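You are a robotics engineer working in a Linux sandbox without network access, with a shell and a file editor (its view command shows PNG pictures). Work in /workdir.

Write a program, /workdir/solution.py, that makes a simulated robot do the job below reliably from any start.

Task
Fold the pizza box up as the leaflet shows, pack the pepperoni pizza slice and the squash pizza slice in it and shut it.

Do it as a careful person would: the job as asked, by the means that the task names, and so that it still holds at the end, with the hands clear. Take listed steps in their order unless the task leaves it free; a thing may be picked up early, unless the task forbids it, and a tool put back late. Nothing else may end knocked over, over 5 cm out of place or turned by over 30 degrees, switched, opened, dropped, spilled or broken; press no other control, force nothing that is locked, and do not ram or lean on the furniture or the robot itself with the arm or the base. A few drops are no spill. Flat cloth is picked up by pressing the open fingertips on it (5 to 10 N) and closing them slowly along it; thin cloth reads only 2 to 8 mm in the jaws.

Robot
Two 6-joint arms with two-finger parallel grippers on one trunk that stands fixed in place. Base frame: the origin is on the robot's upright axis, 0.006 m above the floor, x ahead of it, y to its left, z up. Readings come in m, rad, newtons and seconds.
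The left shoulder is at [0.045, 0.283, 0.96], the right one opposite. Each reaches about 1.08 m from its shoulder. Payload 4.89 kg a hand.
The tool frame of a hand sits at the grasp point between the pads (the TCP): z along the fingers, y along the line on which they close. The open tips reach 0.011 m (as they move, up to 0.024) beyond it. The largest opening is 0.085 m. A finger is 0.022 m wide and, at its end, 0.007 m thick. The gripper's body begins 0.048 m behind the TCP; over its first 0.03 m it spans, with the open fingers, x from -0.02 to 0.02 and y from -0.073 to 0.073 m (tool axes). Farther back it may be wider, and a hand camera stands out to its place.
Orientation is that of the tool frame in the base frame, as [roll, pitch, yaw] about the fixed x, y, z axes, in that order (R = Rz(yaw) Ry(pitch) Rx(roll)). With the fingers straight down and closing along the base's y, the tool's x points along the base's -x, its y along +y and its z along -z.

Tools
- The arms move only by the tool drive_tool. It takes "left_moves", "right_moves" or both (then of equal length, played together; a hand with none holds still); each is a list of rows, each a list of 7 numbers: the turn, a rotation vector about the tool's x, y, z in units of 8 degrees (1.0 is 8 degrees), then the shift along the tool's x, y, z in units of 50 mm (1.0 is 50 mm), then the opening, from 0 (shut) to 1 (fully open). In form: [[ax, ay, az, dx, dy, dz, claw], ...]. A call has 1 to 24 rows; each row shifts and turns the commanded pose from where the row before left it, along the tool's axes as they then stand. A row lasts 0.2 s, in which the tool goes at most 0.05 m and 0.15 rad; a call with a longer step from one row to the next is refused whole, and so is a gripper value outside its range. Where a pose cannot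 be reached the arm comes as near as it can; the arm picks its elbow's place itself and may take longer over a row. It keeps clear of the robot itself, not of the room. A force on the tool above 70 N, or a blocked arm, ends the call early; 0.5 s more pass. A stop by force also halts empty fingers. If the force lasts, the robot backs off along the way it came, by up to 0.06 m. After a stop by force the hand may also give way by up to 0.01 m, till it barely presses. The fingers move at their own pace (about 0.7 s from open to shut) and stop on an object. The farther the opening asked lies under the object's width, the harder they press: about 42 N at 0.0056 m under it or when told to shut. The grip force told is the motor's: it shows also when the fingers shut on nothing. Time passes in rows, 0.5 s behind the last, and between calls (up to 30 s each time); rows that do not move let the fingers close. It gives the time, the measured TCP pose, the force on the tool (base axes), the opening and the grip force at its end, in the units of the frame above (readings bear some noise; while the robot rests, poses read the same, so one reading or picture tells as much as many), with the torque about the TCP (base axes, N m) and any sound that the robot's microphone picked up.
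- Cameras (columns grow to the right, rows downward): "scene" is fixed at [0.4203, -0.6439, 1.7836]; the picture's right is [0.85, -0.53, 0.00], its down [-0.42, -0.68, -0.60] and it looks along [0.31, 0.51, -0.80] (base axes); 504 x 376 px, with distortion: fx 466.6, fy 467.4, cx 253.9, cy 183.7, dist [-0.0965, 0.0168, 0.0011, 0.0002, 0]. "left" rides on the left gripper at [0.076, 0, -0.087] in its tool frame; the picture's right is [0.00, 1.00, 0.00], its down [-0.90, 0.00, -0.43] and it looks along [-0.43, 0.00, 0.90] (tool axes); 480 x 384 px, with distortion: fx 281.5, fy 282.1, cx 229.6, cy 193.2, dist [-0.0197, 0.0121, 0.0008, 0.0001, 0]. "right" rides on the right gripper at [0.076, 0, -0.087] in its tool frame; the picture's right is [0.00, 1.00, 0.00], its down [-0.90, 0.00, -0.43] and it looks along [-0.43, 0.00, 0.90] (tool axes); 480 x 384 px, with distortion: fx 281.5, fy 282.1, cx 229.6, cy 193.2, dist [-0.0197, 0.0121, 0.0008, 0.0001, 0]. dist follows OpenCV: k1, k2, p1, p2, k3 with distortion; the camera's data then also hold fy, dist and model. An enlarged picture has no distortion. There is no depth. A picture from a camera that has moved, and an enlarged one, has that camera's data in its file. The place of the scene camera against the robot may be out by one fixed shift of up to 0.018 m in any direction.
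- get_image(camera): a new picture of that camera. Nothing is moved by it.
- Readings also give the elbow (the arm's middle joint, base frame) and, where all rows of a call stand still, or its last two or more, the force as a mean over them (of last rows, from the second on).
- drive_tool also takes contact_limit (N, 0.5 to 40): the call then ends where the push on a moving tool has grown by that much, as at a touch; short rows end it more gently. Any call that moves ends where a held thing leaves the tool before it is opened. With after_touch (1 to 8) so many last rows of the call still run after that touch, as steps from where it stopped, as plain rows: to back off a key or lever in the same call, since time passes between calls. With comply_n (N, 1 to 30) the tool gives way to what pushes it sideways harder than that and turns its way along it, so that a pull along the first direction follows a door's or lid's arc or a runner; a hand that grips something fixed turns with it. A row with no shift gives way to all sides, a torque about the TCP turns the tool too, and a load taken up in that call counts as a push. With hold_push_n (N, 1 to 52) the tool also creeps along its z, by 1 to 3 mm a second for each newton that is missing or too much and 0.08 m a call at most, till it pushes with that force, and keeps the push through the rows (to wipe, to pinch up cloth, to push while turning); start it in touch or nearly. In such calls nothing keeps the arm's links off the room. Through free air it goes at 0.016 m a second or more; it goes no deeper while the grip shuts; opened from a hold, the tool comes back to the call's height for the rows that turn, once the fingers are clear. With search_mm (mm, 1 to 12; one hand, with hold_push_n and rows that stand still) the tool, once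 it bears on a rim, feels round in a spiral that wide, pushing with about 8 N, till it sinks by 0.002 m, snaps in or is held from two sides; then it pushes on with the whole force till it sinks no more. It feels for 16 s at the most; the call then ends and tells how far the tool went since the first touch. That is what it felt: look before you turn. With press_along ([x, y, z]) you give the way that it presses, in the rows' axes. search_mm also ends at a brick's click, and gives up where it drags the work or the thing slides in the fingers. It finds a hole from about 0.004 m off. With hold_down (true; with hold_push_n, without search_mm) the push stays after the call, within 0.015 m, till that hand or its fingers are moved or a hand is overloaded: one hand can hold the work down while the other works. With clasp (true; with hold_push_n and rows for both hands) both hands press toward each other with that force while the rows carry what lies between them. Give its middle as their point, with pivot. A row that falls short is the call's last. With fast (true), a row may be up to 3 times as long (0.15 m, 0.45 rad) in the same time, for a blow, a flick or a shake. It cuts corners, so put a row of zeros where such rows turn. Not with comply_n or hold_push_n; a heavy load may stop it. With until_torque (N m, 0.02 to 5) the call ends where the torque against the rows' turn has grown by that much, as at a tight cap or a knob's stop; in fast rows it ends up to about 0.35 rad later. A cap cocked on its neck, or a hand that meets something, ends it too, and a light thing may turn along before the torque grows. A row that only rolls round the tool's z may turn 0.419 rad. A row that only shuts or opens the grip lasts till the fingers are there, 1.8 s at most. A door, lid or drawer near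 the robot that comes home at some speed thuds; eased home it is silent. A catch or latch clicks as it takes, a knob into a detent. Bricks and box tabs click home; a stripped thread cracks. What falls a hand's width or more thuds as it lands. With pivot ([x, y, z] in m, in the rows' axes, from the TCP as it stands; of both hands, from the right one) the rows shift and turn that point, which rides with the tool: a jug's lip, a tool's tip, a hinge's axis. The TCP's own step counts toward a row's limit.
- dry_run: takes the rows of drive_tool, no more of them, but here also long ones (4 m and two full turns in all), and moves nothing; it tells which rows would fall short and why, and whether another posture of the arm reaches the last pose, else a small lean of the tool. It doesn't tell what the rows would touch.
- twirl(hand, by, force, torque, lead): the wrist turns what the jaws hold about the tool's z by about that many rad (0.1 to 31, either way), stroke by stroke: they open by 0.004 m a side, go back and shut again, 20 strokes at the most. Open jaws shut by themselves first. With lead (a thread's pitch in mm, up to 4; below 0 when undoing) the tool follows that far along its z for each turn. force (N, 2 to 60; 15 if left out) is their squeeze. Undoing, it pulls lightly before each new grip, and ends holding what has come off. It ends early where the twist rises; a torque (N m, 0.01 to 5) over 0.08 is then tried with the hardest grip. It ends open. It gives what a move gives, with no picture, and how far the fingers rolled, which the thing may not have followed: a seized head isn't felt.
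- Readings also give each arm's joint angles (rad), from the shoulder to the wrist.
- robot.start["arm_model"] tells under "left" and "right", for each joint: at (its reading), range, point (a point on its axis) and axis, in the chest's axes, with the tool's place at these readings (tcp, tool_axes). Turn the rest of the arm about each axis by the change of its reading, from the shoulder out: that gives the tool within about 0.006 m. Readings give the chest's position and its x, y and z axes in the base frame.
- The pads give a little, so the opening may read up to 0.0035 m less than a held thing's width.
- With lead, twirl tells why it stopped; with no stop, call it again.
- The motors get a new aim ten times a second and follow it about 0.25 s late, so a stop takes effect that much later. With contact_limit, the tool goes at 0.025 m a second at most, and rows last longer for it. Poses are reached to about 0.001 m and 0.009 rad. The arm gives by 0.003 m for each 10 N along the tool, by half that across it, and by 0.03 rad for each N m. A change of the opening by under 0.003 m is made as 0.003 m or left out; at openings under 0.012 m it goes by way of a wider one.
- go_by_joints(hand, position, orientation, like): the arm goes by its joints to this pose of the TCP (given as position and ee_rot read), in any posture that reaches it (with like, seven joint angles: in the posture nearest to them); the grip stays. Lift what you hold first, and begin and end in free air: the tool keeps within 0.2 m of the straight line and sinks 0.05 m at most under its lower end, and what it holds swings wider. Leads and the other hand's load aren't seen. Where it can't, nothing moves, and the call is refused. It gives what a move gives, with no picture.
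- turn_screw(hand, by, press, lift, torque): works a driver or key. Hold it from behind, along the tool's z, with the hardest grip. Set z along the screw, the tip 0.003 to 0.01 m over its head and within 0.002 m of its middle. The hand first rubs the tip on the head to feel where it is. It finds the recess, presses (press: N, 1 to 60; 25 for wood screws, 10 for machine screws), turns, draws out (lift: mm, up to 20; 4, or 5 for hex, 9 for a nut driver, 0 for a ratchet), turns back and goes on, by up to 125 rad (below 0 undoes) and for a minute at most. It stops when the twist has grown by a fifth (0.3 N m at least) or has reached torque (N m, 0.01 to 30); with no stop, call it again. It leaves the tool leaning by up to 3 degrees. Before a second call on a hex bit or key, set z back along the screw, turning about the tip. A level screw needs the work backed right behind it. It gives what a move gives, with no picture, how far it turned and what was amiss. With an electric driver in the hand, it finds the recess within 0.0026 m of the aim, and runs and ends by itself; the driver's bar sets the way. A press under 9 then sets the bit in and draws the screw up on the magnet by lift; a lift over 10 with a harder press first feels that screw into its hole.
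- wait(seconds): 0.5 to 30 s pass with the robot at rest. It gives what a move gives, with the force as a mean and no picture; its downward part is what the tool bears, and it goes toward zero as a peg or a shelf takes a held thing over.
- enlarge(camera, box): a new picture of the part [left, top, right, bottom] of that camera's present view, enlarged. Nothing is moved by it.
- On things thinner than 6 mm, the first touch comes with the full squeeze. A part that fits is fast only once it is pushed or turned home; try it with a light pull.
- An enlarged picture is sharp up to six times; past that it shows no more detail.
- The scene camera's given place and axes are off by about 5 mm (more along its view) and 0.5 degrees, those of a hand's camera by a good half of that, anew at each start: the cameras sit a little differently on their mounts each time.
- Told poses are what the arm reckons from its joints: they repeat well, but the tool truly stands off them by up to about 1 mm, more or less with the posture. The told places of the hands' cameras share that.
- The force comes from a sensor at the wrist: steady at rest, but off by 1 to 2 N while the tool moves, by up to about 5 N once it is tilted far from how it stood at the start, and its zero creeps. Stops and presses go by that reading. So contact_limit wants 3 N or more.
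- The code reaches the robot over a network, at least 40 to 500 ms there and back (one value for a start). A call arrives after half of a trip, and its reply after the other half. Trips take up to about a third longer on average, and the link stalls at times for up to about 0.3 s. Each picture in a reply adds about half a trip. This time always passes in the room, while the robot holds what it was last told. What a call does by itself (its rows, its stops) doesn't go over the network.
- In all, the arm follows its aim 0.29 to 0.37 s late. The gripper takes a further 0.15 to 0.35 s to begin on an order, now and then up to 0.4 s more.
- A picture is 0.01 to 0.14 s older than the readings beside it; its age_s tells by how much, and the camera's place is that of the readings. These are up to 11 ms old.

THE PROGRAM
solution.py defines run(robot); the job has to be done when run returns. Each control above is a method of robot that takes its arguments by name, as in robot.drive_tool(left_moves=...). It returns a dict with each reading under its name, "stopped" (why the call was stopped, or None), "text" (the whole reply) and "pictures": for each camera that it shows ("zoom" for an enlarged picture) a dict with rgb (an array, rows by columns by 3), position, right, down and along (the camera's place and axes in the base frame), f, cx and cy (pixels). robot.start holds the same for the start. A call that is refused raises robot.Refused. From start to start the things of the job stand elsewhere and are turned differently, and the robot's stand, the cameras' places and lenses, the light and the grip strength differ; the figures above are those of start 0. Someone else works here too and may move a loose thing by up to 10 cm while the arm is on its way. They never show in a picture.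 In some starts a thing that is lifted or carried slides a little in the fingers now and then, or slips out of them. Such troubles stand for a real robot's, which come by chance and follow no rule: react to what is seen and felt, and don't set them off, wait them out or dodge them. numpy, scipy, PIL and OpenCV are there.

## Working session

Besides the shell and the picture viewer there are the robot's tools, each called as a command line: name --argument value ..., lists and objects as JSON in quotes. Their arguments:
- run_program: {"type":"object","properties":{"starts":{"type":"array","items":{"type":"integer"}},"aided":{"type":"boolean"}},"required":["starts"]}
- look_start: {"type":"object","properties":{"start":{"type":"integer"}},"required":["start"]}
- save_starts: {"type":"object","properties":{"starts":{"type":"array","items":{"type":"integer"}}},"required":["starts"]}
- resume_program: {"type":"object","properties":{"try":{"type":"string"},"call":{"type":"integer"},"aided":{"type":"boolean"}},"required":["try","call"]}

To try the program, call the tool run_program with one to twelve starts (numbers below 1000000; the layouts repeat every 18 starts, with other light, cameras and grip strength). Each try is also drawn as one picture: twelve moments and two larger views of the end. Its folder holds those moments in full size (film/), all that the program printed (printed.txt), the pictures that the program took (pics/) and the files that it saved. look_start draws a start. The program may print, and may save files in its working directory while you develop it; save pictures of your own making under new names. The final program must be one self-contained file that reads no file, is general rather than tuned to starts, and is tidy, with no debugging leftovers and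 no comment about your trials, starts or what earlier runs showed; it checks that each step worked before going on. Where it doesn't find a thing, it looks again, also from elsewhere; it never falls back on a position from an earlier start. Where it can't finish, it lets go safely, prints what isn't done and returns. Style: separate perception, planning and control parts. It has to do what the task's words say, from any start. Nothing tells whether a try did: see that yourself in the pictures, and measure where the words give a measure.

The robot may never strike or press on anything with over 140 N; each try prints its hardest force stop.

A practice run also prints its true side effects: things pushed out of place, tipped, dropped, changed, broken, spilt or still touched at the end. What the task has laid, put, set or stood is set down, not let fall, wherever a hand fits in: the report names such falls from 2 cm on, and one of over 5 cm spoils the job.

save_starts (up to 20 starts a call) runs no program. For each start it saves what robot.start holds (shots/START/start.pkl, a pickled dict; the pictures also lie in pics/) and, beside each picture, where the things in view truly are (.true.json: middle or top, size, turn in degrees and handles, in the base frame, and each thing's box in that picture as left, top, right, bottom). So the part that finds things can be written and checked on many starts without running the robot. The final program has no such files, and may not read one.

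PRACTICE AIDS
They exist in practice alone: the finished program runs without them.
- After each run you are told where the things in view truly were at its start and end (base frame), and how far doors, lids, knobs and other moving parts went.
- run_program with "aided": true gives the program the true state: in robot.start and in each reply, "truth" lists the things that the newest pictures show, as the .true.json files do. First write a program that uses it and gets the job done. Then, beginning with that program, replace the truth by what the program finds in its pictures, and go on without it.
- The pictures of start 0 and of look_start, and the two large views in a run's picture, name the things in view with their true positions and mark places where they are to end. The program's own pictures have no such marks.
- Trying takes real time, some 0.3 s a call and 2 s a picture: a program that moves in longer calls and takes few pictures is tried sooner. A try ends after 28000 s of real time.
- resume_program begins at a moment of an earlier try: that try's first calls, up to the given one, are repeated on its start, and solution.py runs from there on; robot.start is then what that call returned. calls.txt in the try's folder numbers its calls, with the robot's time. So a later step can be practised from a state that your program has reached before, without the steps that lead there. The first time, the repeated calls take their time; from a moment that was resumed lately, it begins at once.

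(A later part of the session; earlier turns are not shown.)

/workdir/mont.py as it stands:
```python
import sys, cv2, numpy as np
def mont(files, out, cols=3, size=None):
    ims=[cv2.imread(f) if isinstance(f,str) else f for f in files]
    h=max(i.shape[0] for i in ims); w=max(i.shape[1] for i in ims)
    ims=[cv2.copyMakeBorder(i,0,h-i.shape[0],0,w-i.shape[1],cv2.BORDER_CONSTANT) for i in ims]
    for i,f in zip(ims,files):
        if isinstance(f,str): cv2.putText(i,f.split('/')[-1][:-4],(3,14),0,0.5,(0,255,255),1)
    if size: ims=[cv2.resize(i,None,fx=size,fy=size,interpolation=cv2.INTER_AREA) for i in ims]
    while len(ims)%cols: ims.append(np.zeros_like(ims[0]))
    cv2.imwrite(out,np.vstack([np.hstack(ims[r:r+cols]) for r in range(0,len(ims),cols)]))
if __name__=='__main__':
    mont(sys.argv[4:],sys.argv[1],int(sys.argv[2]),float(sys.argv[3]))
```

```bash
cd /workdir && cat build.sh last.sh && wc -l src/* dev/*
```

```text
#!/bin/bash
# ./build.sh [dev/hook.py dev/eN.py]
cd /workdir; cat src/*.py "$@" > solution.py; python3 -m py_compile solution.py
#!/bin/bash
# prints log of the newest run, montage of its pictures in v/a.png
cd /workdir; d=$(ls -d runs/* | sort -V | tail -1); echo $d $(date +%d_%H:%M); cat $d/log.txt | cut -c1-200 | tail -${1:-80}; tail -5 $d/printed.txt | cut -c1-300
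f=$(ls $d/pics/*.png | grep -v /000_ | tail -${2:-6}); [ -n "$f" ] && python3 mont.py v/a.png ${3:-3} ${4:-1} $f
  149 src/1_geometry.py
    9 src/2_perception.py
  225 src/3_planning.py
   96 src/4_control.py
  297 src/5_job.py
    6 dev/aid.py
   12 dev/cam.py
   28 dev/e1.py
   25 dev/e10.py
   45 dev/e2.py
   16 dev/e3.py
   36 dev/e4.py
   16 dev/e5.py
   26 dev/e6.py
    3 dev/e7.py
    6 dev/e8.py
    8 dev/e9.py
   11 dev/f.py
   53 dev/fake.py
   76 dev/hook.py
    8 dev/lay.py
   94 dev/lib.py
   86 dev/ops.py
 1331 total
```

```bash
cd /workdir && cat src/1_geometry.py src/2_perception.py src/3_planning.py
```

```text
"""Folds a pizza box, packs two slices in it and shuts it.

Flat card cannot be picked off a table, so the blank is first slid out over the table's near
edge, where a finger gets under its flaps. Card springs back, so each crease is folded well
past a right angle and held there. Lengths are in mm, angles in degrees, forces in N.
"""
from collections import namedtuple

import cv2
import numpy as np
from scipy import ndimage
from scipy.optimize import least_squares
from scipy.spatial.transform import Rotation

# ======================================================================== geometry

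X, Y, Z = np.eye(3)
Pose = namedtuple("Pose", "p R gap")  # TCP, tool axes, opening of the jaws

MAX_GAP = 85.0
TIP = 24.0  # shut fingertips beyond the TCP
PAD_HALF = 11.0  # half a finger's width
TIP_RADIUS = 12.5  # the shut fingers, seen along the tool's x, are a rod with a round end


def vec(*v):
    return np.array(v, float)


def unit(v):
    return np.asarray(v, float) / np.linalg.norm(v)


def sin(a):
    return np.sin(np.radians(a))


def cos(a):
    return np.cos(np.radians(a))


def heading(v):
    return float(np.degrees(np.arctan2(v[1], v[0])))


def wrap(a, period=360.0):
    return (a + period / 2) % period - period / 2


def rot(axis, angle):
    return Rotation.from_rotvec(unit(axis) * np.radians(angle)).as_matrix()


def tool(fingers, camera):
    """Tool axes with the fingers along one direction and the camera toward another."""
    z = unit(fingers)
    x = unit(camera - z * (camera @ z))
    return np.column_stack([x, np.cross(z, x), z])


def tip_reach(gap):
    """How far the fingertips stand beyond the TCP at this opening."""
    return TIP - 0.8 * (57 - np.sqrt(57 ** 2 - (gap / 2 - 2.7) ** 2))


def tip_on(point, R, gap=0.0):
    """The pose that puts the lowest part of the fingertips on a point."""
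    down = np.sign(np.round(R.T @ -Z, 3))
    return Pose(point - R @ vec(PAD_HALF * down[0], (6.5 + gap / 2) * down[1], tip_reach(gap)), R, gap)


def shifted(pose, by):
    return pose._replace(p=pose.p + by)


class Place:
    """A level frame in the room. With handed = -1 it is mirrored: its y runs to the right."""

    def __init__(self, origin, yaw, handed=1):
        self.origin, self.yaw, self.handed = np.array(origin, float), yaw, handed
        self.mirror = np.diag([1.0, handed, 1.0])
        self.axes = rot(Z, yaw) @ self.mirror

    def point(self, p):
        return self.origin + np.asarray(p, float) @ self.axes.T

    def local(self, p):
        return (p - self.origin) @ self.axes

    def pose(self, pose):
        return Pose(self.point(pose.p), self.axes @ pose.R @ self.mirror, pose.gap)

    def local_pose(self, pose):
        return Pose(self.local(pose.p), self.axes.T @ pose.R @ self.mirror, pose.gap)

    def moved(self, dx=0.0, dy=0.0, dyaw=0.0, dz=0.0):
        return Place(self.origin + vec(dx, dy, dz), self.yaw + dyaw, self.handed)


# The box in its own frame: origin in the middle of the base, y toward the lid, x away from
# the robot. `side` is NEAR or FAR, `end` is FRONT or BACK.
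NEAR, FAR = FRONT, BACK = -1, 1
CARD = 3.0
SIDE_X, SIDE_H = 86.5, 48.5
EAR_Y = 88.2
WALL_Y, WALL_H, WALL_TOP = 91.5, 48.0, 7.0
LID_Y, LID_L = WALL_Y + WALL_H, 173.3
FLAP_Y = LID_Y + LID_L
WING_X, WING_H = 82.1, 39.0

SIDE = {NEAR: "near side", FAR: "far side"}
WING = {NEAR: "near wing", FAR: "far wing"}
EAR = {(NEAR, FRONT): "near front ear", (FAR, FRONT): "far front ear",
       (NEAR, BACK): "near back ear", (FAR, BACK): "far back ear"}

Panel = namedtuple("Panel", "parent hinge axis outline")


def blank_panels():
    """The panels of the flat blank, each after the one that it hangs on."""
    def across(parent, *half):
        outline = [(x, y, 0) for x, y in half] + [(-x, y, 0) for x, y in half[::-1]]
        return Panel(parent, half[0][1] * Y, np.sign(half[0][1]) * X, np.array(outline, float))

    def beside(parent, side, axis, *outline):
        points = np.array([(side * x, y, 0) for x, y in outline], float)
        return Panel(parent, points[0], axis, points)

    panels = {
        "base": across(None, (SIDE_X, -WALL_Y), (SIDE_X, WALL_Y)),
        "front wall": across("base", (85, -WALL_Y), (85, -LID_Y)),
        "wall top": across("front wall", (85, -LID_Y), (85, -LID_Y - WALL_TOP)),
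        "inner wall": across("wall top", (84, -LID_Y - WALL_TOP), (81, -192)),
        "back wall": across("base", (85, WALL_Y), (85, LID_Y)),
        "lid": across("back wall", (WING_X, LID_Y), (WING_X, FLAP_Y)),
        "flap": across("lid", (75, FLAP_Y), (64, 351.5)),
    }
    for side in (NEAR, FAR):
        panels[SIDE[side]] = beside("base", side, -side * Y,
                                    (SIDE_X, -EAR_Y), (135, -EAR_Y), (135, EAR_Y), (SIDE_X, EAR_Y))
        panels[WING[side]] = beside("lid", side, -side * Y, (WING_X, 146), (97, 152), (106, 161),
                                    (113, 174), (121, 190), (121, 290), (WING_X, 303))
        for end, tip in ((FRONT, 147), (BACK, 142)):
            outline = (89, EAR_Y), (133, EAR_Y), (133, tip - 20), (122, tip), (89, tip)
            panels[EAR[side, end]] = beside(SIDE[side], side, end * X, *[(x, end * y) for x, y in outline])
    return panels


PANELS = blank_panels()

# ======================================================================== perception

SLICE_SIZE = (125.0, 52.0)


class View:
    def __init__(self, picture, hand, mount, own, other):
        self.picture, self.hand, self.own, self.other = picture, hand, own, other

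# ======================================================================== planning
# Poses and paths, mostly in the frame of the box. The FRONT hand is the one on the front
# wall's side, the BACK hand the one on the lid's side.

EDGE_X = -35.0  # where the table's edge runs under the box while it is folded
SLANT = 36.0  # how far fingers lean toward the robot to get under an overhanging flap
NOOK = {FRONT: vec(84.5, -156, 0), BACK: vec(75.5, 322, 0)}
SHOULDER = vec(60, -420, 960)  # of the right arm, on its first axis
PLUMB = tool(-Z, -X)


def upright(end, lean=0.0, slant=0.0):
    """Fingers down, camera to the hand's own end; the wrist leans that way and slants toward the robot."""
    return rot(Y, -slant) @ rot(X, -end * lean) @ tool(-Z, end * Y)


def overview(y):
    return Pose(vec(-20, y, 270), PLUMB, 0.0)


def parked(end):
    return Pose(vec(-70, 80 + end * 290, 230), PLUMB, 0.0)


# ---- sliding the blank

def work_place(box, edge):
    """Along the table's edge, as near to where the blank lies as the reach of both arms allows."""
    along = max(edge.local(box.origin)[1], 0.8 * (edge.origin[0] - 700))
    return Place(edge.point((-EDGE_X, along, 0)), edge.yaw, box.handed)


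def end_errors(box, goal):
    """How far each end of the blank has yet to go, away from the robot."""
    return {end: -goal.local(box.point(NOOK[end] * Y))[0] for end in (FRONT, BACK)}


def pushing_sides(errors):
    """From which side each end is pushed; a push at one end swings the other one back a little."""
    return {end: FAR if errors[end] + 0.2 * errors[-end] < 0 else NEAR for end in errors}


def pusher(side, end, clear=0.0):
    """A fingertip on the table, in the nook beside the inner wall or beside the lid's flap."""
    spot = NOOK[end] * (side, 1, 1) + vec(side * clear, end * clear, -CARD)
    return tip_on(spot, rot(Y, -30 if side == FAR else 5) @ PLUMB)


# ---- folding

def on_long_flap(hinge, length, angle, R):
    """Shut fingers bearing on the outside of a side or wing that stands at this angle."""
    out = np.sign(hinge[0]) * X
    along, normal = out * cos(angle) + Z * sin(angle), out * sin(angle) - Z * cos(angle)
    shaft = unit(-R[:, 2] * (1, 0, 1))
    edge = hinge + length * along + CARD / 2 * normal
    if shaft @ normal > 0:
        centre = edge - 10 * along + TIP_RADIUS * normal
    else:
        centre = edge - 10 * shaft + TIP_RADIUS * (out * shaft[2] - Z * (shaft @ out))
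    if hinge[0] > 0:
        centre[2] = max(centre[2], TIP_RADIUS + 3)
    return Pose(centre + PAD_HALF * abs(R[:, 0] @ shaft) * shaft - TIP_RADIUS * R[:, 2], R, 0.0)


def long_flap_path(hinge, length, angles):
    """A near flap is met from below, with the fingers slanted; they come upright on the way."""
    under = np.interp(angles, (45, 100), (hinge[0] < 0, 0))
    return [on_long_flap(hinge, length, a, upright(BACK, 20 * (1 - u), 10 * (hinge[0] < 0) + (SLANT - 10) * u))
            for a, u in zip(angles, under)]


def tilt_path(hinge, length, angles, end):
    """Fingers under the near edge swing the whole blank up about a far crease."""
    near = hinge * (-1, 1, 1)
    return [shifted(on_long_flap(near, length, a, upright(end, 0, SLANT + 4)), hinge - near) for a in angles]


def on_end_panel(end, *links, start=WALL_Y):
    """The outside of the last of a chain of panels, given as (length, angle of the crease before it)."""
    point, total = vec(0, end * start, 0), 0.0
    for length, angle in links:
        total += angle
        point = point + length * vec(0, end * cos(total), sin(total))
    return point + CARD / 2 * vec(0, end * sin(total), -cos(total))


def under_rim(end, rim):
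    """Slanted fingers on whose back the near rim of a panel rests."""
    R = upright(end, 0, SLANT)
    tip = rim + 30 * R[:, 2] - TIP_RADIUS * vec(cos(SLANT), 0, sin(SLANT)) + end * 8 * Y
    return Pose(tip - TIP * R[:, 2], R, 0.0)


def over_rim(end, spot):
    """Slanted fingers whose tips bear on a panel that has passed the upright."""
    R = upright(end, 0, SLANT)
    return Pose(spot + vec(0, end * PAD_HALF, 3) - TIP * R[:, 2], R, 0.0)


def end_flap_path(hinge_y, half_width, radius, angles):
    """Swings an end wall or the lid's flap by its overhanging rim."""
    end = np.sign(hinge_y)
    rims = [on_end_panel(end, (radius, a), start=abs(hinge_y)) - half_width * X for a in angles]
    return [under_rim(end, rim) if a < 90 else over_rim(end, rim + 16 * X) for a, rim in zip(angles, rims)]


def ear_path(side, end, angles):
    R, path = upright(end), []
    for a in angles:
        along, normal = vec(-side * sin(a), end * cos(a), 0), vec(side * cos(a), end * sin(a), 0)
        girth = max(abs(normal) @ vec(6.5, PAD_HALF, 0), abs(normal) @ vec(TIP_RADIUS, 7, 0))
        tip = vec(side * (SIDE_X + 4), end * EAR_Y, 22) + 36 * along + (girth + CARD / 2) * normal
        path.append(Pose(tip + TIP * Z, R, 0.0))
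    return path


def astride(tip, lean, gap=None):
    """Jaws across the front of the box, placed by the inner fingertip; unless told, the outer one backs the wall."""
    R = rot(X, lean) @ PLUMB
    gap = (tip[1] + WALL_Y + 3.5) / cos(lean) if gap is None else gap
    return Pose(tip - R @ vec(0, gap / 2, tip_reach(gap)), R, gap)


def on_inner_wall(wall, top, inner, along):
    return on_end_panel(FRONT, (WALL_H, wall), (WALL_TOP, top), (along, inner))


def push_over_path():
    """The inner finger stands the front wall up and lays the inner wall over the ears."""
    stages = (45, 0, 0, 38), (70, 1, 1, 35), (88, 4, 2, 33), (90, 20, 12, 33), (90, 45, 12, 35)
    tips = [on_inner_wall(*stage) - 6 * Y for stage in stages] + [on_inner_wall(90, 70, 14, 35)]
    return [astride(tip, 35, 56) for tip in tips]


def roll_in_path():
    """The jaws close and come upright as they swing the inner wall down, till its tabs meet the base."""
    stages = (15, 35, 33), (30, 35, 30), (45, 36, 25), (58, 38, 18), (66, 41, 8)
    return [astride(on_inner_wall(90, 90, inner, along), lean) for inner, along, lean in stages]


def on_front_wall(height, gap, inward=0.0):
    """Upright jaws over the finished front wall, with their tips at this height."""
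    return Pose(vec(0, -EAR_Y + inward, height + TIP), PLUMB, gap)


# ---- shutting

def on_lid(slope, along):
    return on_end_panel(BACK, (WALL_H, 90), (along, 90 - slope))


def lid_path(slopes):
    return [over_rim(BACK, on_lid(slope, 62) - 55 * X) for slope in slopes]


def astride_flap(slope, lean, gap):
    """One finger on the lid by its front edge, the other before the flap."""
    return astride(on_lid(slope, LID_L - 13), lean, gap)


def against_end_wall(end, clear):
    """Shut fingers, leaning far out, that prop an end wall from without."""
    R = rot(X, -end * 50) @ PLUMB
    return Pose(vec(0, end * (WALL_Y + CARD / 2 + 4 + clear), 34) - TIP * R[:, 2], R, 0.0)


# ---- slices, in the base frame

SLICE_GRIP = 46.5  # the opening at which the soft slice is held with about 3 N


def in_reach(pose):
    """Whether the right arm gets there with a little to spare."""
    wrist = pose.p - 242 * pose.R[:, 2] - SHOULDER
    return np.hypot(np.sqrt(wrist[:2] @ wrist[:2] - 134 ** 2) - 97, wrist[2]) < 808


def slice_grasp(place):
    """Jaws across the middle of a slice, leaning along it where the arm is short; None if out of reach."""
    along = place.axes[:, 0] * np.sign(place.axes[:, 0] @ vec(-1, -0.4, 0))
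    homeward = along * np.sign(along @ (SHOULDER - place.origin))
    for lean in (0, 7, 14, 20):
        R = tool(-Z * cos(lean) - homeward * sin(lean), along)
        tip = place.origin + (4 + PAD_HALF / 2 * sin(lean)) * Z
        pose = Pose(tip - tip_reach(SLICE_GRIP) * R[:, 2], R, 78.0)
        if in_reach(shifted(pose, 50 * Z)):
            return pose
    return None


def rake_path(place):
    """Two fingertips behind a slice that lies too far off draw it toward the robot."""
    home = unit((SHOULDER - place.origin) * (1, 1, 0))
    axis = int(abs(home @ place.axes[:, 1]) > 0.5)
    way = place.axes[:, axis] * np.sign(home @ place.axes[:, axis])
    behind = place.origin - (SLICE_SIZE[axis] / 2 + 22) * way + 4 * Z
    poses = [tip_on(behind, tool(-Z * cos(lean) - way * sin(lean), way), SLICE_SIZE[1 - axis] / 2 - 5)
             for lean in range(15, 65, 5)]
    start = next((pose for pose in poses if in_reach(shifted(pose, 40 * Z))), poses[-1])
    return [shifted(start, by) for by in (40 * Z, 0 * Z, 105 * way + 3 * Z, 100 * way + 60 * Z)]


def with_slice_at(grasp, place, goal):
    """The hand's pose once the slice that it took at one place is at another."""
    return goal.pose(place.local_pose(grasp))


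def carry_path(grasp, place, box, berth):
    """Low over the table, up over the nearest wall and down into the box."""
    spin = wrap(heading(box.axes[:, 0]) - 90 - heading(grasp.R[:, 0]))

    def at(x, y, z, turned=1.0):
        return with_slice_at(grasp, place, Place(box.point((x, y, z)), place.yaw + turned * spin))

    x, y, z = box.local(place.origin)
    low, high = z + 12, WALL_H + 14
    if max(abs(x), abs(y)) < 175:
        way = [at(x, y, high, 0)]
    elif y < -175:
        way = [at(x, y, low, 0), at(60, -175, low), at(60, -170, high)]
    else:
        way = [at(x, y, low, 0), at(165, y, low, 0), at(160, 60, low), at(150, 40, high)]
    return way + [at(berth, 3, high), at(berth, 3, 14), at(berth, 3, 1)]
```

```bash
cd /workdir && cat src/4_control.py src/5_job.py
```

```text
# ======================================================================== control


class Trouble(Exception):
    """A step did not work."""


class Dropped(Trouble):
    """What a hand carried has left it."""


class Arms:
    """Moves the hands along paths of poses in the base frame and keeps their readings."""

    def __init__(self, robot):
        self.robot, self.reading, self.clicks = robot, robot.start, 0
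        self.aim = {hand: self.measured(hand) for hand in ("left", "right")}

    def measured(self, hand):
        r = self.reading
        return Pose(1000 * np.array(r[hand + "_position"]),
                    Rotation.from_euler("xyz", r[hand + "_ee_rot"]).as_matrix(),
                    min(1000 * r[hand + "_opening"], MAX_GAP))

    def force(self, hand):
        return np.array(self.reading[hand + "_contact_force"])

    def grip(self, hand):
        return self.reading[hand + "_grasp_force"]

    def picture(self, hand):
        return self.robot.get_image(camera=hand)["pictures"][hand]

    def resync(self, hands):
        for hand in hands:
            self.aim[hand] = self.measured(hand)._replace(gap=self.aim[hand].gap)

    def wait(self, seconds):
        self.reading = self.robot.wait(seconds=seconds)

    def subdivide(self, paths, step):
        """Cuts paths with equally many poses into steps that are short enough for one row."""
        steps, last = [], self.aim
        for poses in zip(*paths.values()):
            goal = dict(zip(paths, poses))
            turn = {h: Rotation.from_matrix(last[h].R.T @ goal[h].R).as_rotvec() for h in paths}
            count = int(max(max(np.linalg.norm(goal[h].p - last[h].p) / step,
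                                np.linalg.norm(turn[h]) / 0.14) for h in paths)) + 1
            for t in np.arange(1, count + 1) / count:
                steps.append({h: Pose(last[h].p + t * (goal[h].p - last[h].p),
                                      last[h].R @ Rotation.from_rotvec(t * turn[h]).as_matrix(),
                                      goal[h].gap) for h in paths})
            last = goal
        return steps

    @staticmethod
    def row(a, b):
        turn = Rotation.from_matrix(a.R.T @ b.R).as_rotvec(degrees=True) / 8
        return [float(v) for v in (*turn, *(a.R.T @ (b.p - a.p) / 50), np.clip(b.gap / MAX_GAP, 0, 1))]

    def drive(self, paths, step=45.0, carrying=False, **options):
        """Follows the paths. Returns True where a touch that was asked for ended the move."""
        steps = self.subdivide(paths, step)
        while steps:
            batch, steps = steps[:24], steps[24:]
            rows = {hand + "_moves": [self.row(a[hand], b[hand]) for a, b in zip([self.aim] + batch, batch)]
                    for hand in paths}
            self.reading = self.robot.drive_tool(**rows, **options)
            self.clicks += self.reading["text"].count("click")
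            self.aim = {**self.aim, **batch[-1]}
            stopped = self.reading["stopped"]
            if stopped:
                self.resync(self.aim)
                if "left the tool" in stopped:
                    if carrying:
                        raise Dropped(stopped)
                    miss = [sum(np.linalg.norm(s[h].p - self.aim[h].p) for h in paths) for s in batch]
                    steps = batch[int(np.argmin(miss)):] + steps
                elif "as was asked" in stopped:
                    return True
                else:
                    raise Trouble(stopped)
            elif "out of reach" in self.reading["text"]:
                self.resync([h for h in paths if h + " hand out of reach" in self.reading["text"]])
                if any(np.linalg.norm(self.aim[h].p - batch[-1][h].p) > 3 for h in paths):
                    raise Trouble("a pose is out of reach")
            elif "hold_push_n" in options:
                self.resync(paths)
        return False

    def press(self, hand, force, way=-Z, seconds=1.0):
        """A hand that nearly touches bears down, and keeps doing so till it is moved."""
        along = self.aim[hand].R.T @ unit(way)
        self.drive({hand: [self.aim[hand]] * round(5 * seconds)},
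                   hold_push_n=force, hold_down=True, press_along=[float(v) for v in along])

# ======================================================================== the job

HANDS = ("left", "right")
PACKER = "right"
SET_TIME = 4.0  # seconds for which a fold is held, so that the crease takes
TRIES = 3


class Job:
    def __init__(self, robot):
        self.arms = Arms(robot)
        self.mounts = {hand: np.zeros(6) for hand in HANDS}
        self.box = self.edge = None
        self.folds = dict.fromkeys(PANELS, 0.0)

    # ---- moves in the frame of the box

    def hand(self, end):
        return "left" if end * self.box.handed > 0 else "right"

    def at(self, end):
        return self.box.local_pose(self.arms.aim[self.hand(end)])

    def truly_at(self, end):
        return self.box.local_pose(self.arms.measured(self.hand(end)))

    def go(self, end, *poses, **options):
        return self.arms.drive({self.hand(end): [self.box.pose(p) for p in poses]}, **options)

    def hop(self, end, goal, height=110.0):
        """The way to a pose over the top of the box."""
        return [shifted(p, max(0.0, height - p.p[2]) * Z) for p in (self.at(end), goal)] + [goal]

    def hold(self, end, x, y, R, force=18.0):
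        spot = tip_on(vec(x, y, CARD / 2), R)
        self.go(end, *self.hop(end, shifted(spot, 16 * Z)), *[shifted(spot, z * Z) for z in (9, 5, 3)])
        self.arms.press(self.hand(end), force, vec(-0.2, 0, -1))

    def park(self, end):
        self.go(end, *self.hop(end, parked(end)))

    def sink(self, end, goal):
        """Makes up for the give of the arm, till the fingers truly are as low as the goal."""
        for depth in np.arange(2, 17, 2):
            self.go(end, *[shifted(goal, -depth * Z)] * 3)
            if self.truly_at(end).p[2] < goal.p[2] + 0.5:
                break

    # ---- looking

    def view(self, hand):
        other = HANDS[hand == "left"]
        return View(self.arms.picture(hand), hand, self.mounts[hand], self.arms.measured(hand),
                    self.arms.measured(other))

    def look(self, end, y, *creases):
        """Finds the box anew from above, with the angles of these creases."""
        self.go(end, *self.hop(end, overview(y)), overview(y))
        self.box, self.folds = track_box(self.view(self.hand(end)), self.box, self.folds, creases)

    def survey(self):
        """Finds the blank, the table's height and edge, and how the cameras sit on the hands."""
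        spots = {"left": vec(630, 130, 1120), "right": vec(630, -270, 1120)}
        self.arms.drive({hand: [Pose(p, PLUMB, 0.0)] * 2 for hand, p in spots.items()})
        views = [self.view(hand) for hand in HANDS]
        self.box = find_box(views, self.folds)
        for end in (BACK, FRONT):
            self.park(-end)
            for pose in (overview(80 + end * 40), Pose(vec(0, 80 + end * 110, 210), upright(end), 0.0)):
                self.go(end, pose, pose)
                views.append(self.view(self.hand(end)))
        self.go(FRONT, Pose(vec(0, 0, TIP + 18), PLUMB, 0.0))
        self.arms.press(self.hand(FRONT), 8, seconds=3)
        self.box = self.box.moved(dz=self.truly_at(FRONT).p[2] - TIP - CARD / 2)
        self.box, self.mounts = calibrate(views, self.box, self.folds)
        self.edge = find_table_edge(views, self.box)

    # ---- sliding

    def push(self, goal):
        """Fingertips gliding on the table push the blank by its two ends."""
        def both(poses, **options):
            self.arms.drive({self.hand(end): poses(sides[end], end) for end in sides}, **options)

        start, sides = self.box, pushing_sides(end_errors(self.box, goal))
        shift, turn = goal.origin - start.origin, goal.yaw - start.yaw
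        way = [start.moved(t * shift[0], t * shift[1], t * turn) for t in np.linspace(0, 1, 5)]
        both(lambda side, end: [start.pose(p) for p in self.hop(end, shifted(pusher(side, end, 12), 14 * Z))])
        both(lambda side, end: [start.pose(shifted(pusher(side, end, 12), z * Z)) for z in (6, 2, 0, 0)]
             + [place.pose(pusher(side, end)) for place in way], step=10)
        both(lambda side, end: [goal.pose(shifted(pusher(side, end, 6), z * Z)) for z in (1, 50)])
        self.box = goal

    def slide_to_edge(self):
        goal = work_place(self.box, self.edge)
        for _ in range(6):
            self.look(FRONT, 40)
            if max(map(abs, end_errors(self.box, goal).values())) < 6 and abs(goal.local(self.box.origin)[1]) < 20:
                return
            self.push(goal)
            self.park(BACK)
        raise Trouble("the blank does not come to the table's edge")

    # ---- folding

    def start_far_flap(self, presser, hinge, lift_y, width):
        """Pins a far flap to the table and tilts the blank, so that the flap stands up a little afterward."""
        self.park(-presser)
        R = rot(X, -presser * 15) @ rot(Z, presser * 25) @ tool(-Z, X)
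        self.hold(presser, hinge[0] + 24, hinge[1], R, 20.0)
        up = tilt_path(vec(hinge[0], lift_y, 0), 2 * hinge[0] + width, np.linspace(-3, 60, 9), -presser)
        self.go(-presser, *self.hop(-presser, shifted(up[0], -25 * X)))
        self.go(-presser, *up, step=20)
        self.arms.wait(SET_TIME)
        self.go(-presser, *up[::-1], shifted(up[0], -25 * X), step=30)
        self.go(presser, shifted(self.at(presser), 20 * Z), step=4)
        self.park(BACK)

    def fold_long_flap(self, hinge, length, start, stop):
        side = np.sign(hinge[0])
        path = long_flap_path(hinge, length, np.linspace(start, stop, 13))
        self.go(BACK, *self.hop(BACK, shifted(path[0], side * 20 * X)))
        self.go(BACK, *path, step=14)
        self.sink(BACK, shifted(path[-1], vec(side * 2, 0, -3)))
        self.arms.wait(SET_TIME)
        self.go(BACK, *long_flap_path(hinge, length, np.linspace(stop - 15, 75, 5)), step=20)

    def fold_sides(self):
        self.start_far_flap(FRONT, vec(SIDE_X, 0, 0), 30, SIDE_H)
        self.hold(FRONT, 0, -15, upright(FRONT, 35))
        self.look(BACK, 100, SIDE[FAR])
        for side in (NEAR, FAR):
            self.fold_long_flap(vec(side * SIDE_X, 20, 0), SIDE_H, self.folds[SIDE[side]] + side * 8, 160)
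            self.look(BACK, 100, SIDE[side], EAR[side, FRONT], EAR[side, BACK])

    def fold_ear(self, side, end, stop):
        path = ear_path(side, end, np.linspace(-70, stop, 13))
        self.go(end, *self.hop(end, path[0], 90))
        self.go(end, *path, step=16)
        self.arms.wait(SET_TIME)
        self.go(end, *ear_path(side, end, np.linspace(stop - 20, 75, 4)))

    def nudge_sides(self, end, start, stop):
        """A finger moves each side from within or without, between these distances from the middle."""
        for side in (NEAR, FAR):
            a, b = (Pose(vec(side * x, end * 55, 32 + TIP), upright(end, 15), 0.0) for x in (start, stop))
            self.go(end, *self.hop(end, a, 95))
            self.go(end, b, b, b, a, step=12)

    def fold_ears(self):
        self.nudge_sides(BACK, 55, 83)
        for side in (FAR, NEAR):
            self.fold_ear(side, BACK, 160)
        self.look(BACK, 100, EAR[NEAR, BACK], EAR[FAR, BACK])
        self.park(FRONT)
        self.hold(BACK, 0, 20, upright(BACK, 32))
        self.look(FRONT, -90)
        for side in (FAR, NEAR):
            self.fold_ear(side, FRONT, 147)
        self.look(FRONT, -90, EAR[NEAR, FRONT], EAR[FAR, FRONT])

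    def swing_by_rim(self, end, path, height=110.0):
        self.go(end, *self.hop(end, shifted(path[0], -45 * X), height))
        self.go(end, *path, step=16)

    def raise_end_wall(self, end):
        path = end_flap_path(end * WALL_Y, 84, 62, np.linspace(-8, 86, 8))
        self.swing_by_rim(end, path)
        self.arms.wait(SET_TIME)
        self.go(end, *path[:2:-1], shifted(path[3], -45 * X))

    def roll_over(self):
        path = push_over_path()
        self.go(FRONT, *self.hop(FRONT, shifted(path[0], -25 * Y), 130))
        self.go(FRONT, *path, step=8)
        for pose in roll_in_path():
            self.go(FRONT, pose, pose)
        self.go(FRONT, *[on_front_wall(4, 14, 5)] * 4)
        for height, inward in ((4, 2), (5, 0), (8, 0), (11, 0)):
            self.go(FRONT, *[on_front_wall(height, 0, inward)] * 4)
            if self.truly_at(FRONT).gap < 11.5:
                break
        self.go(FRONT, *[on_front_wall(3, 0)] * 2)
        self.go(FRONT, on_front_wall(4, 40))
        self.go(FRONT, on_front_wall(70, 40))

    def seat_tabs(self):
        self.go(FRONT, on_front_wall(70, 0))
        self.go(FRONT, on_front_wall(58, 0), on_front_wall(53, 0))
        self.arms.press(self.hand(FRONT), 32, seconds=1.4)

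    def fold_front_wall(self):
        self.raise_end_wall(FRONT)
        self.nudge_sides(FRONT, 130, 97)
        self.look(FRONT, -90, "front wall", *SIDE.values())
        self.roll_over()
        self.seat_tabs()
        self.look(FRONT, -90, "front wall")

    def fold_wings(self):
        self.start_far_flap(BACK, vec(WING_X, 255, 0), 205, WING_H)
        self.hold(FRONT, 0, 185, upright(FRONT, 25))
        self.look(BACK, 310, WING[FAR])
        for side in (NEAR, FAR):
            self.fold_long_flap(vec(side * WING_X, 240, 0), WING_H, self.folds[WING[side]] + side * 8, 160)
            self.look(BACK, 310, WING[side])

    def fold_flap(self):
        self.park(BACK)
        self.hold(FRONT, 0, 255, upright(FRONT, 35), 22)
        path = end_flap_path(FLAP_Y, 68, 28, np.linspace(-15, 140, 11))
        self.swing_by_rim(BACK, path)
        self.arms.wait(SET_TIME)
        self.go(BACK, path[-3], shifted(path[-3], 30 * Y))
        self.look(BACK, 340, "flap")

    def raise_back_wall(self):
        self.hold(FRONT, 0, -10, upright(FRONT, 20))
        self.raise_end_wall(BACK)
        self.go(BACK, Pose(vec(-170, 170, 230), upright(BACK), 0.0), shifted(parked(BACK), 40 * Z))
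        self.look(FRONT, 0, "back wall")

    # ---- packing

    def spot(self, kind, pose, near=None):
        self.arms.drive({PACKER: [pose] * 2})
        return find_slice(self.view(PACKER), kind, self.box)

    def take(self, kind):
        place = self.spot(kind, Pose(vec(700, -350, self.box.origin[2] + 330), PLUMB, MAX_GAP))
        if slice_grasp(place) is None:
            path = rake_path(place)
            self.arms.drive({PACKER: path[:1]})
            self.arms.drive({PACKER: path[1:]}, step=10)
            return self.take(kind)
        for height in (110, 45):
            grasp = slice_grasp(place)
            place = self.spot(kind, shifted(grasp, height * Z + (height - 45) * 0.3 * unit(SHOULDER - grasp.p)))
        grasp = slice_grasp(place)
        self.arms.drive({PACKER: [shifted(grasp, 30 * Z), grasp]}, step=8)
        self.arms.drive({PACKER: [grasp._replace(gap=56.0)] * 2})
        grasp = grasp._replace(gap=SLICE_GRIP)
        self.arms.drive({PACKER: [grasp] * 3})
        return place, grasp

    def pack(self, kind, berth):
        end = -self.box.handed
        self.park(-end)
        place, grasp = self.take(kind)
        path = carry_path(grasp, place, self.box, berth)
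        self.arms.drive({PACKER: path[:1]}, step=6, carrying=True)
        self.view(PACKER)
        self.arms.drive({PACKER: path[1:-2]}, step=25, carrying=True)
        self.view(PACKER)
        self.arms.drive({PACKER: path[-2:]}, step=8)
        self.go(end, *[self.at(end)._replace(gap=58.0)] * 3)
        self.go(end, shifted(self.at(end), 60 * Z), step=15)
        self.look(end, 0)

    # ---- shutting

    def shut(self):
        self.park(BACK)
        self.look(FRONT, 0, "back wall")
        self.go(FRONT, *self.hop(FRONT, against_end_wall(FRONT, 25)), against_end_wall(FRONT, 6),
                against_end_wall(FRONT, 0))
        self.go(BACK, Pose(vec(-170, 170, 230), upright(BACK), 0.0))
        self.swing_by_rim(BACK, end_flap_path(WALL_Y, 84, 62, np.linspace(15, 86, 6)))
        self.go(BACK, *lid_path((90, 70, 50, 35, 22)), step=12)
        clear = against_end_wall(FRONT, 40)
        self.go(FRONT, clear, shifted(clear, 110 * Z), shifted(astride_flap(19, 22, 34), 45 * Z))
        self.box, self.folds = track_box(self.view(self.hand(FRONT)), self.box, self.folds, ("lid",))
        self.go(FRONT, astride_flap(19, 22, 34), step=12)
        self.go(BACK, shifted(self.at(BACK), 40 * Z), *self.hop(BACK, against_end_wall(BACK, 30), 130))
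        self.go(BACK, against_end_wall(BACK, 0), step=8)
        for stage in ((19, 35, 26), (19, 48, 19), (14, 48, 19), (8, 48, 19), (4, 22, 19), (0, 0, 19)):
            self.go(FRONT, *[astride_flap(*stage)] * 2, step=6)
        self.go(FRONT, on_front_wall(70, 0, 5))
        self.go(FRONT, on_front_wall(58, 0, 5), on_front_wall(53, 0, 5))
        self.arms.press(self.hand(FRONT), 18)
        self.go(BACK, *[against_end_wall(BACK, -4)] * 3, against_end_wall(BACK, 30), step=8)
        self.park(BACK)
        self.look(FRONT, -90, "lid")

    def push_back(self):
        a, b = (Pose(vec(x, 0, 15 + TIP), PLUMB, MAX_GAP) for x in (-125, -25))
        self.go(FRONT, *self.hop(FRONT, a))
        self.go(FRONT, b, shifted(b, -15 * X), step=8)
        self.box = Place(self.box.point(74 * X), self.box.yaw, self.box.handed)
        self.look(FRONT, -90, "lid")


def run(robot):
    job = Job(robot)
    job.survey(); job.slide_to_edge(); job.fold_sides(); job.fold_ears(); job.fold_front_wall(); job.fold_wings()
    job.fold_flap(); job.raise_back_wall(); job.pack("pepperoni", 35); job.pack("squash", -33); job.shut(); job.push_back()
```

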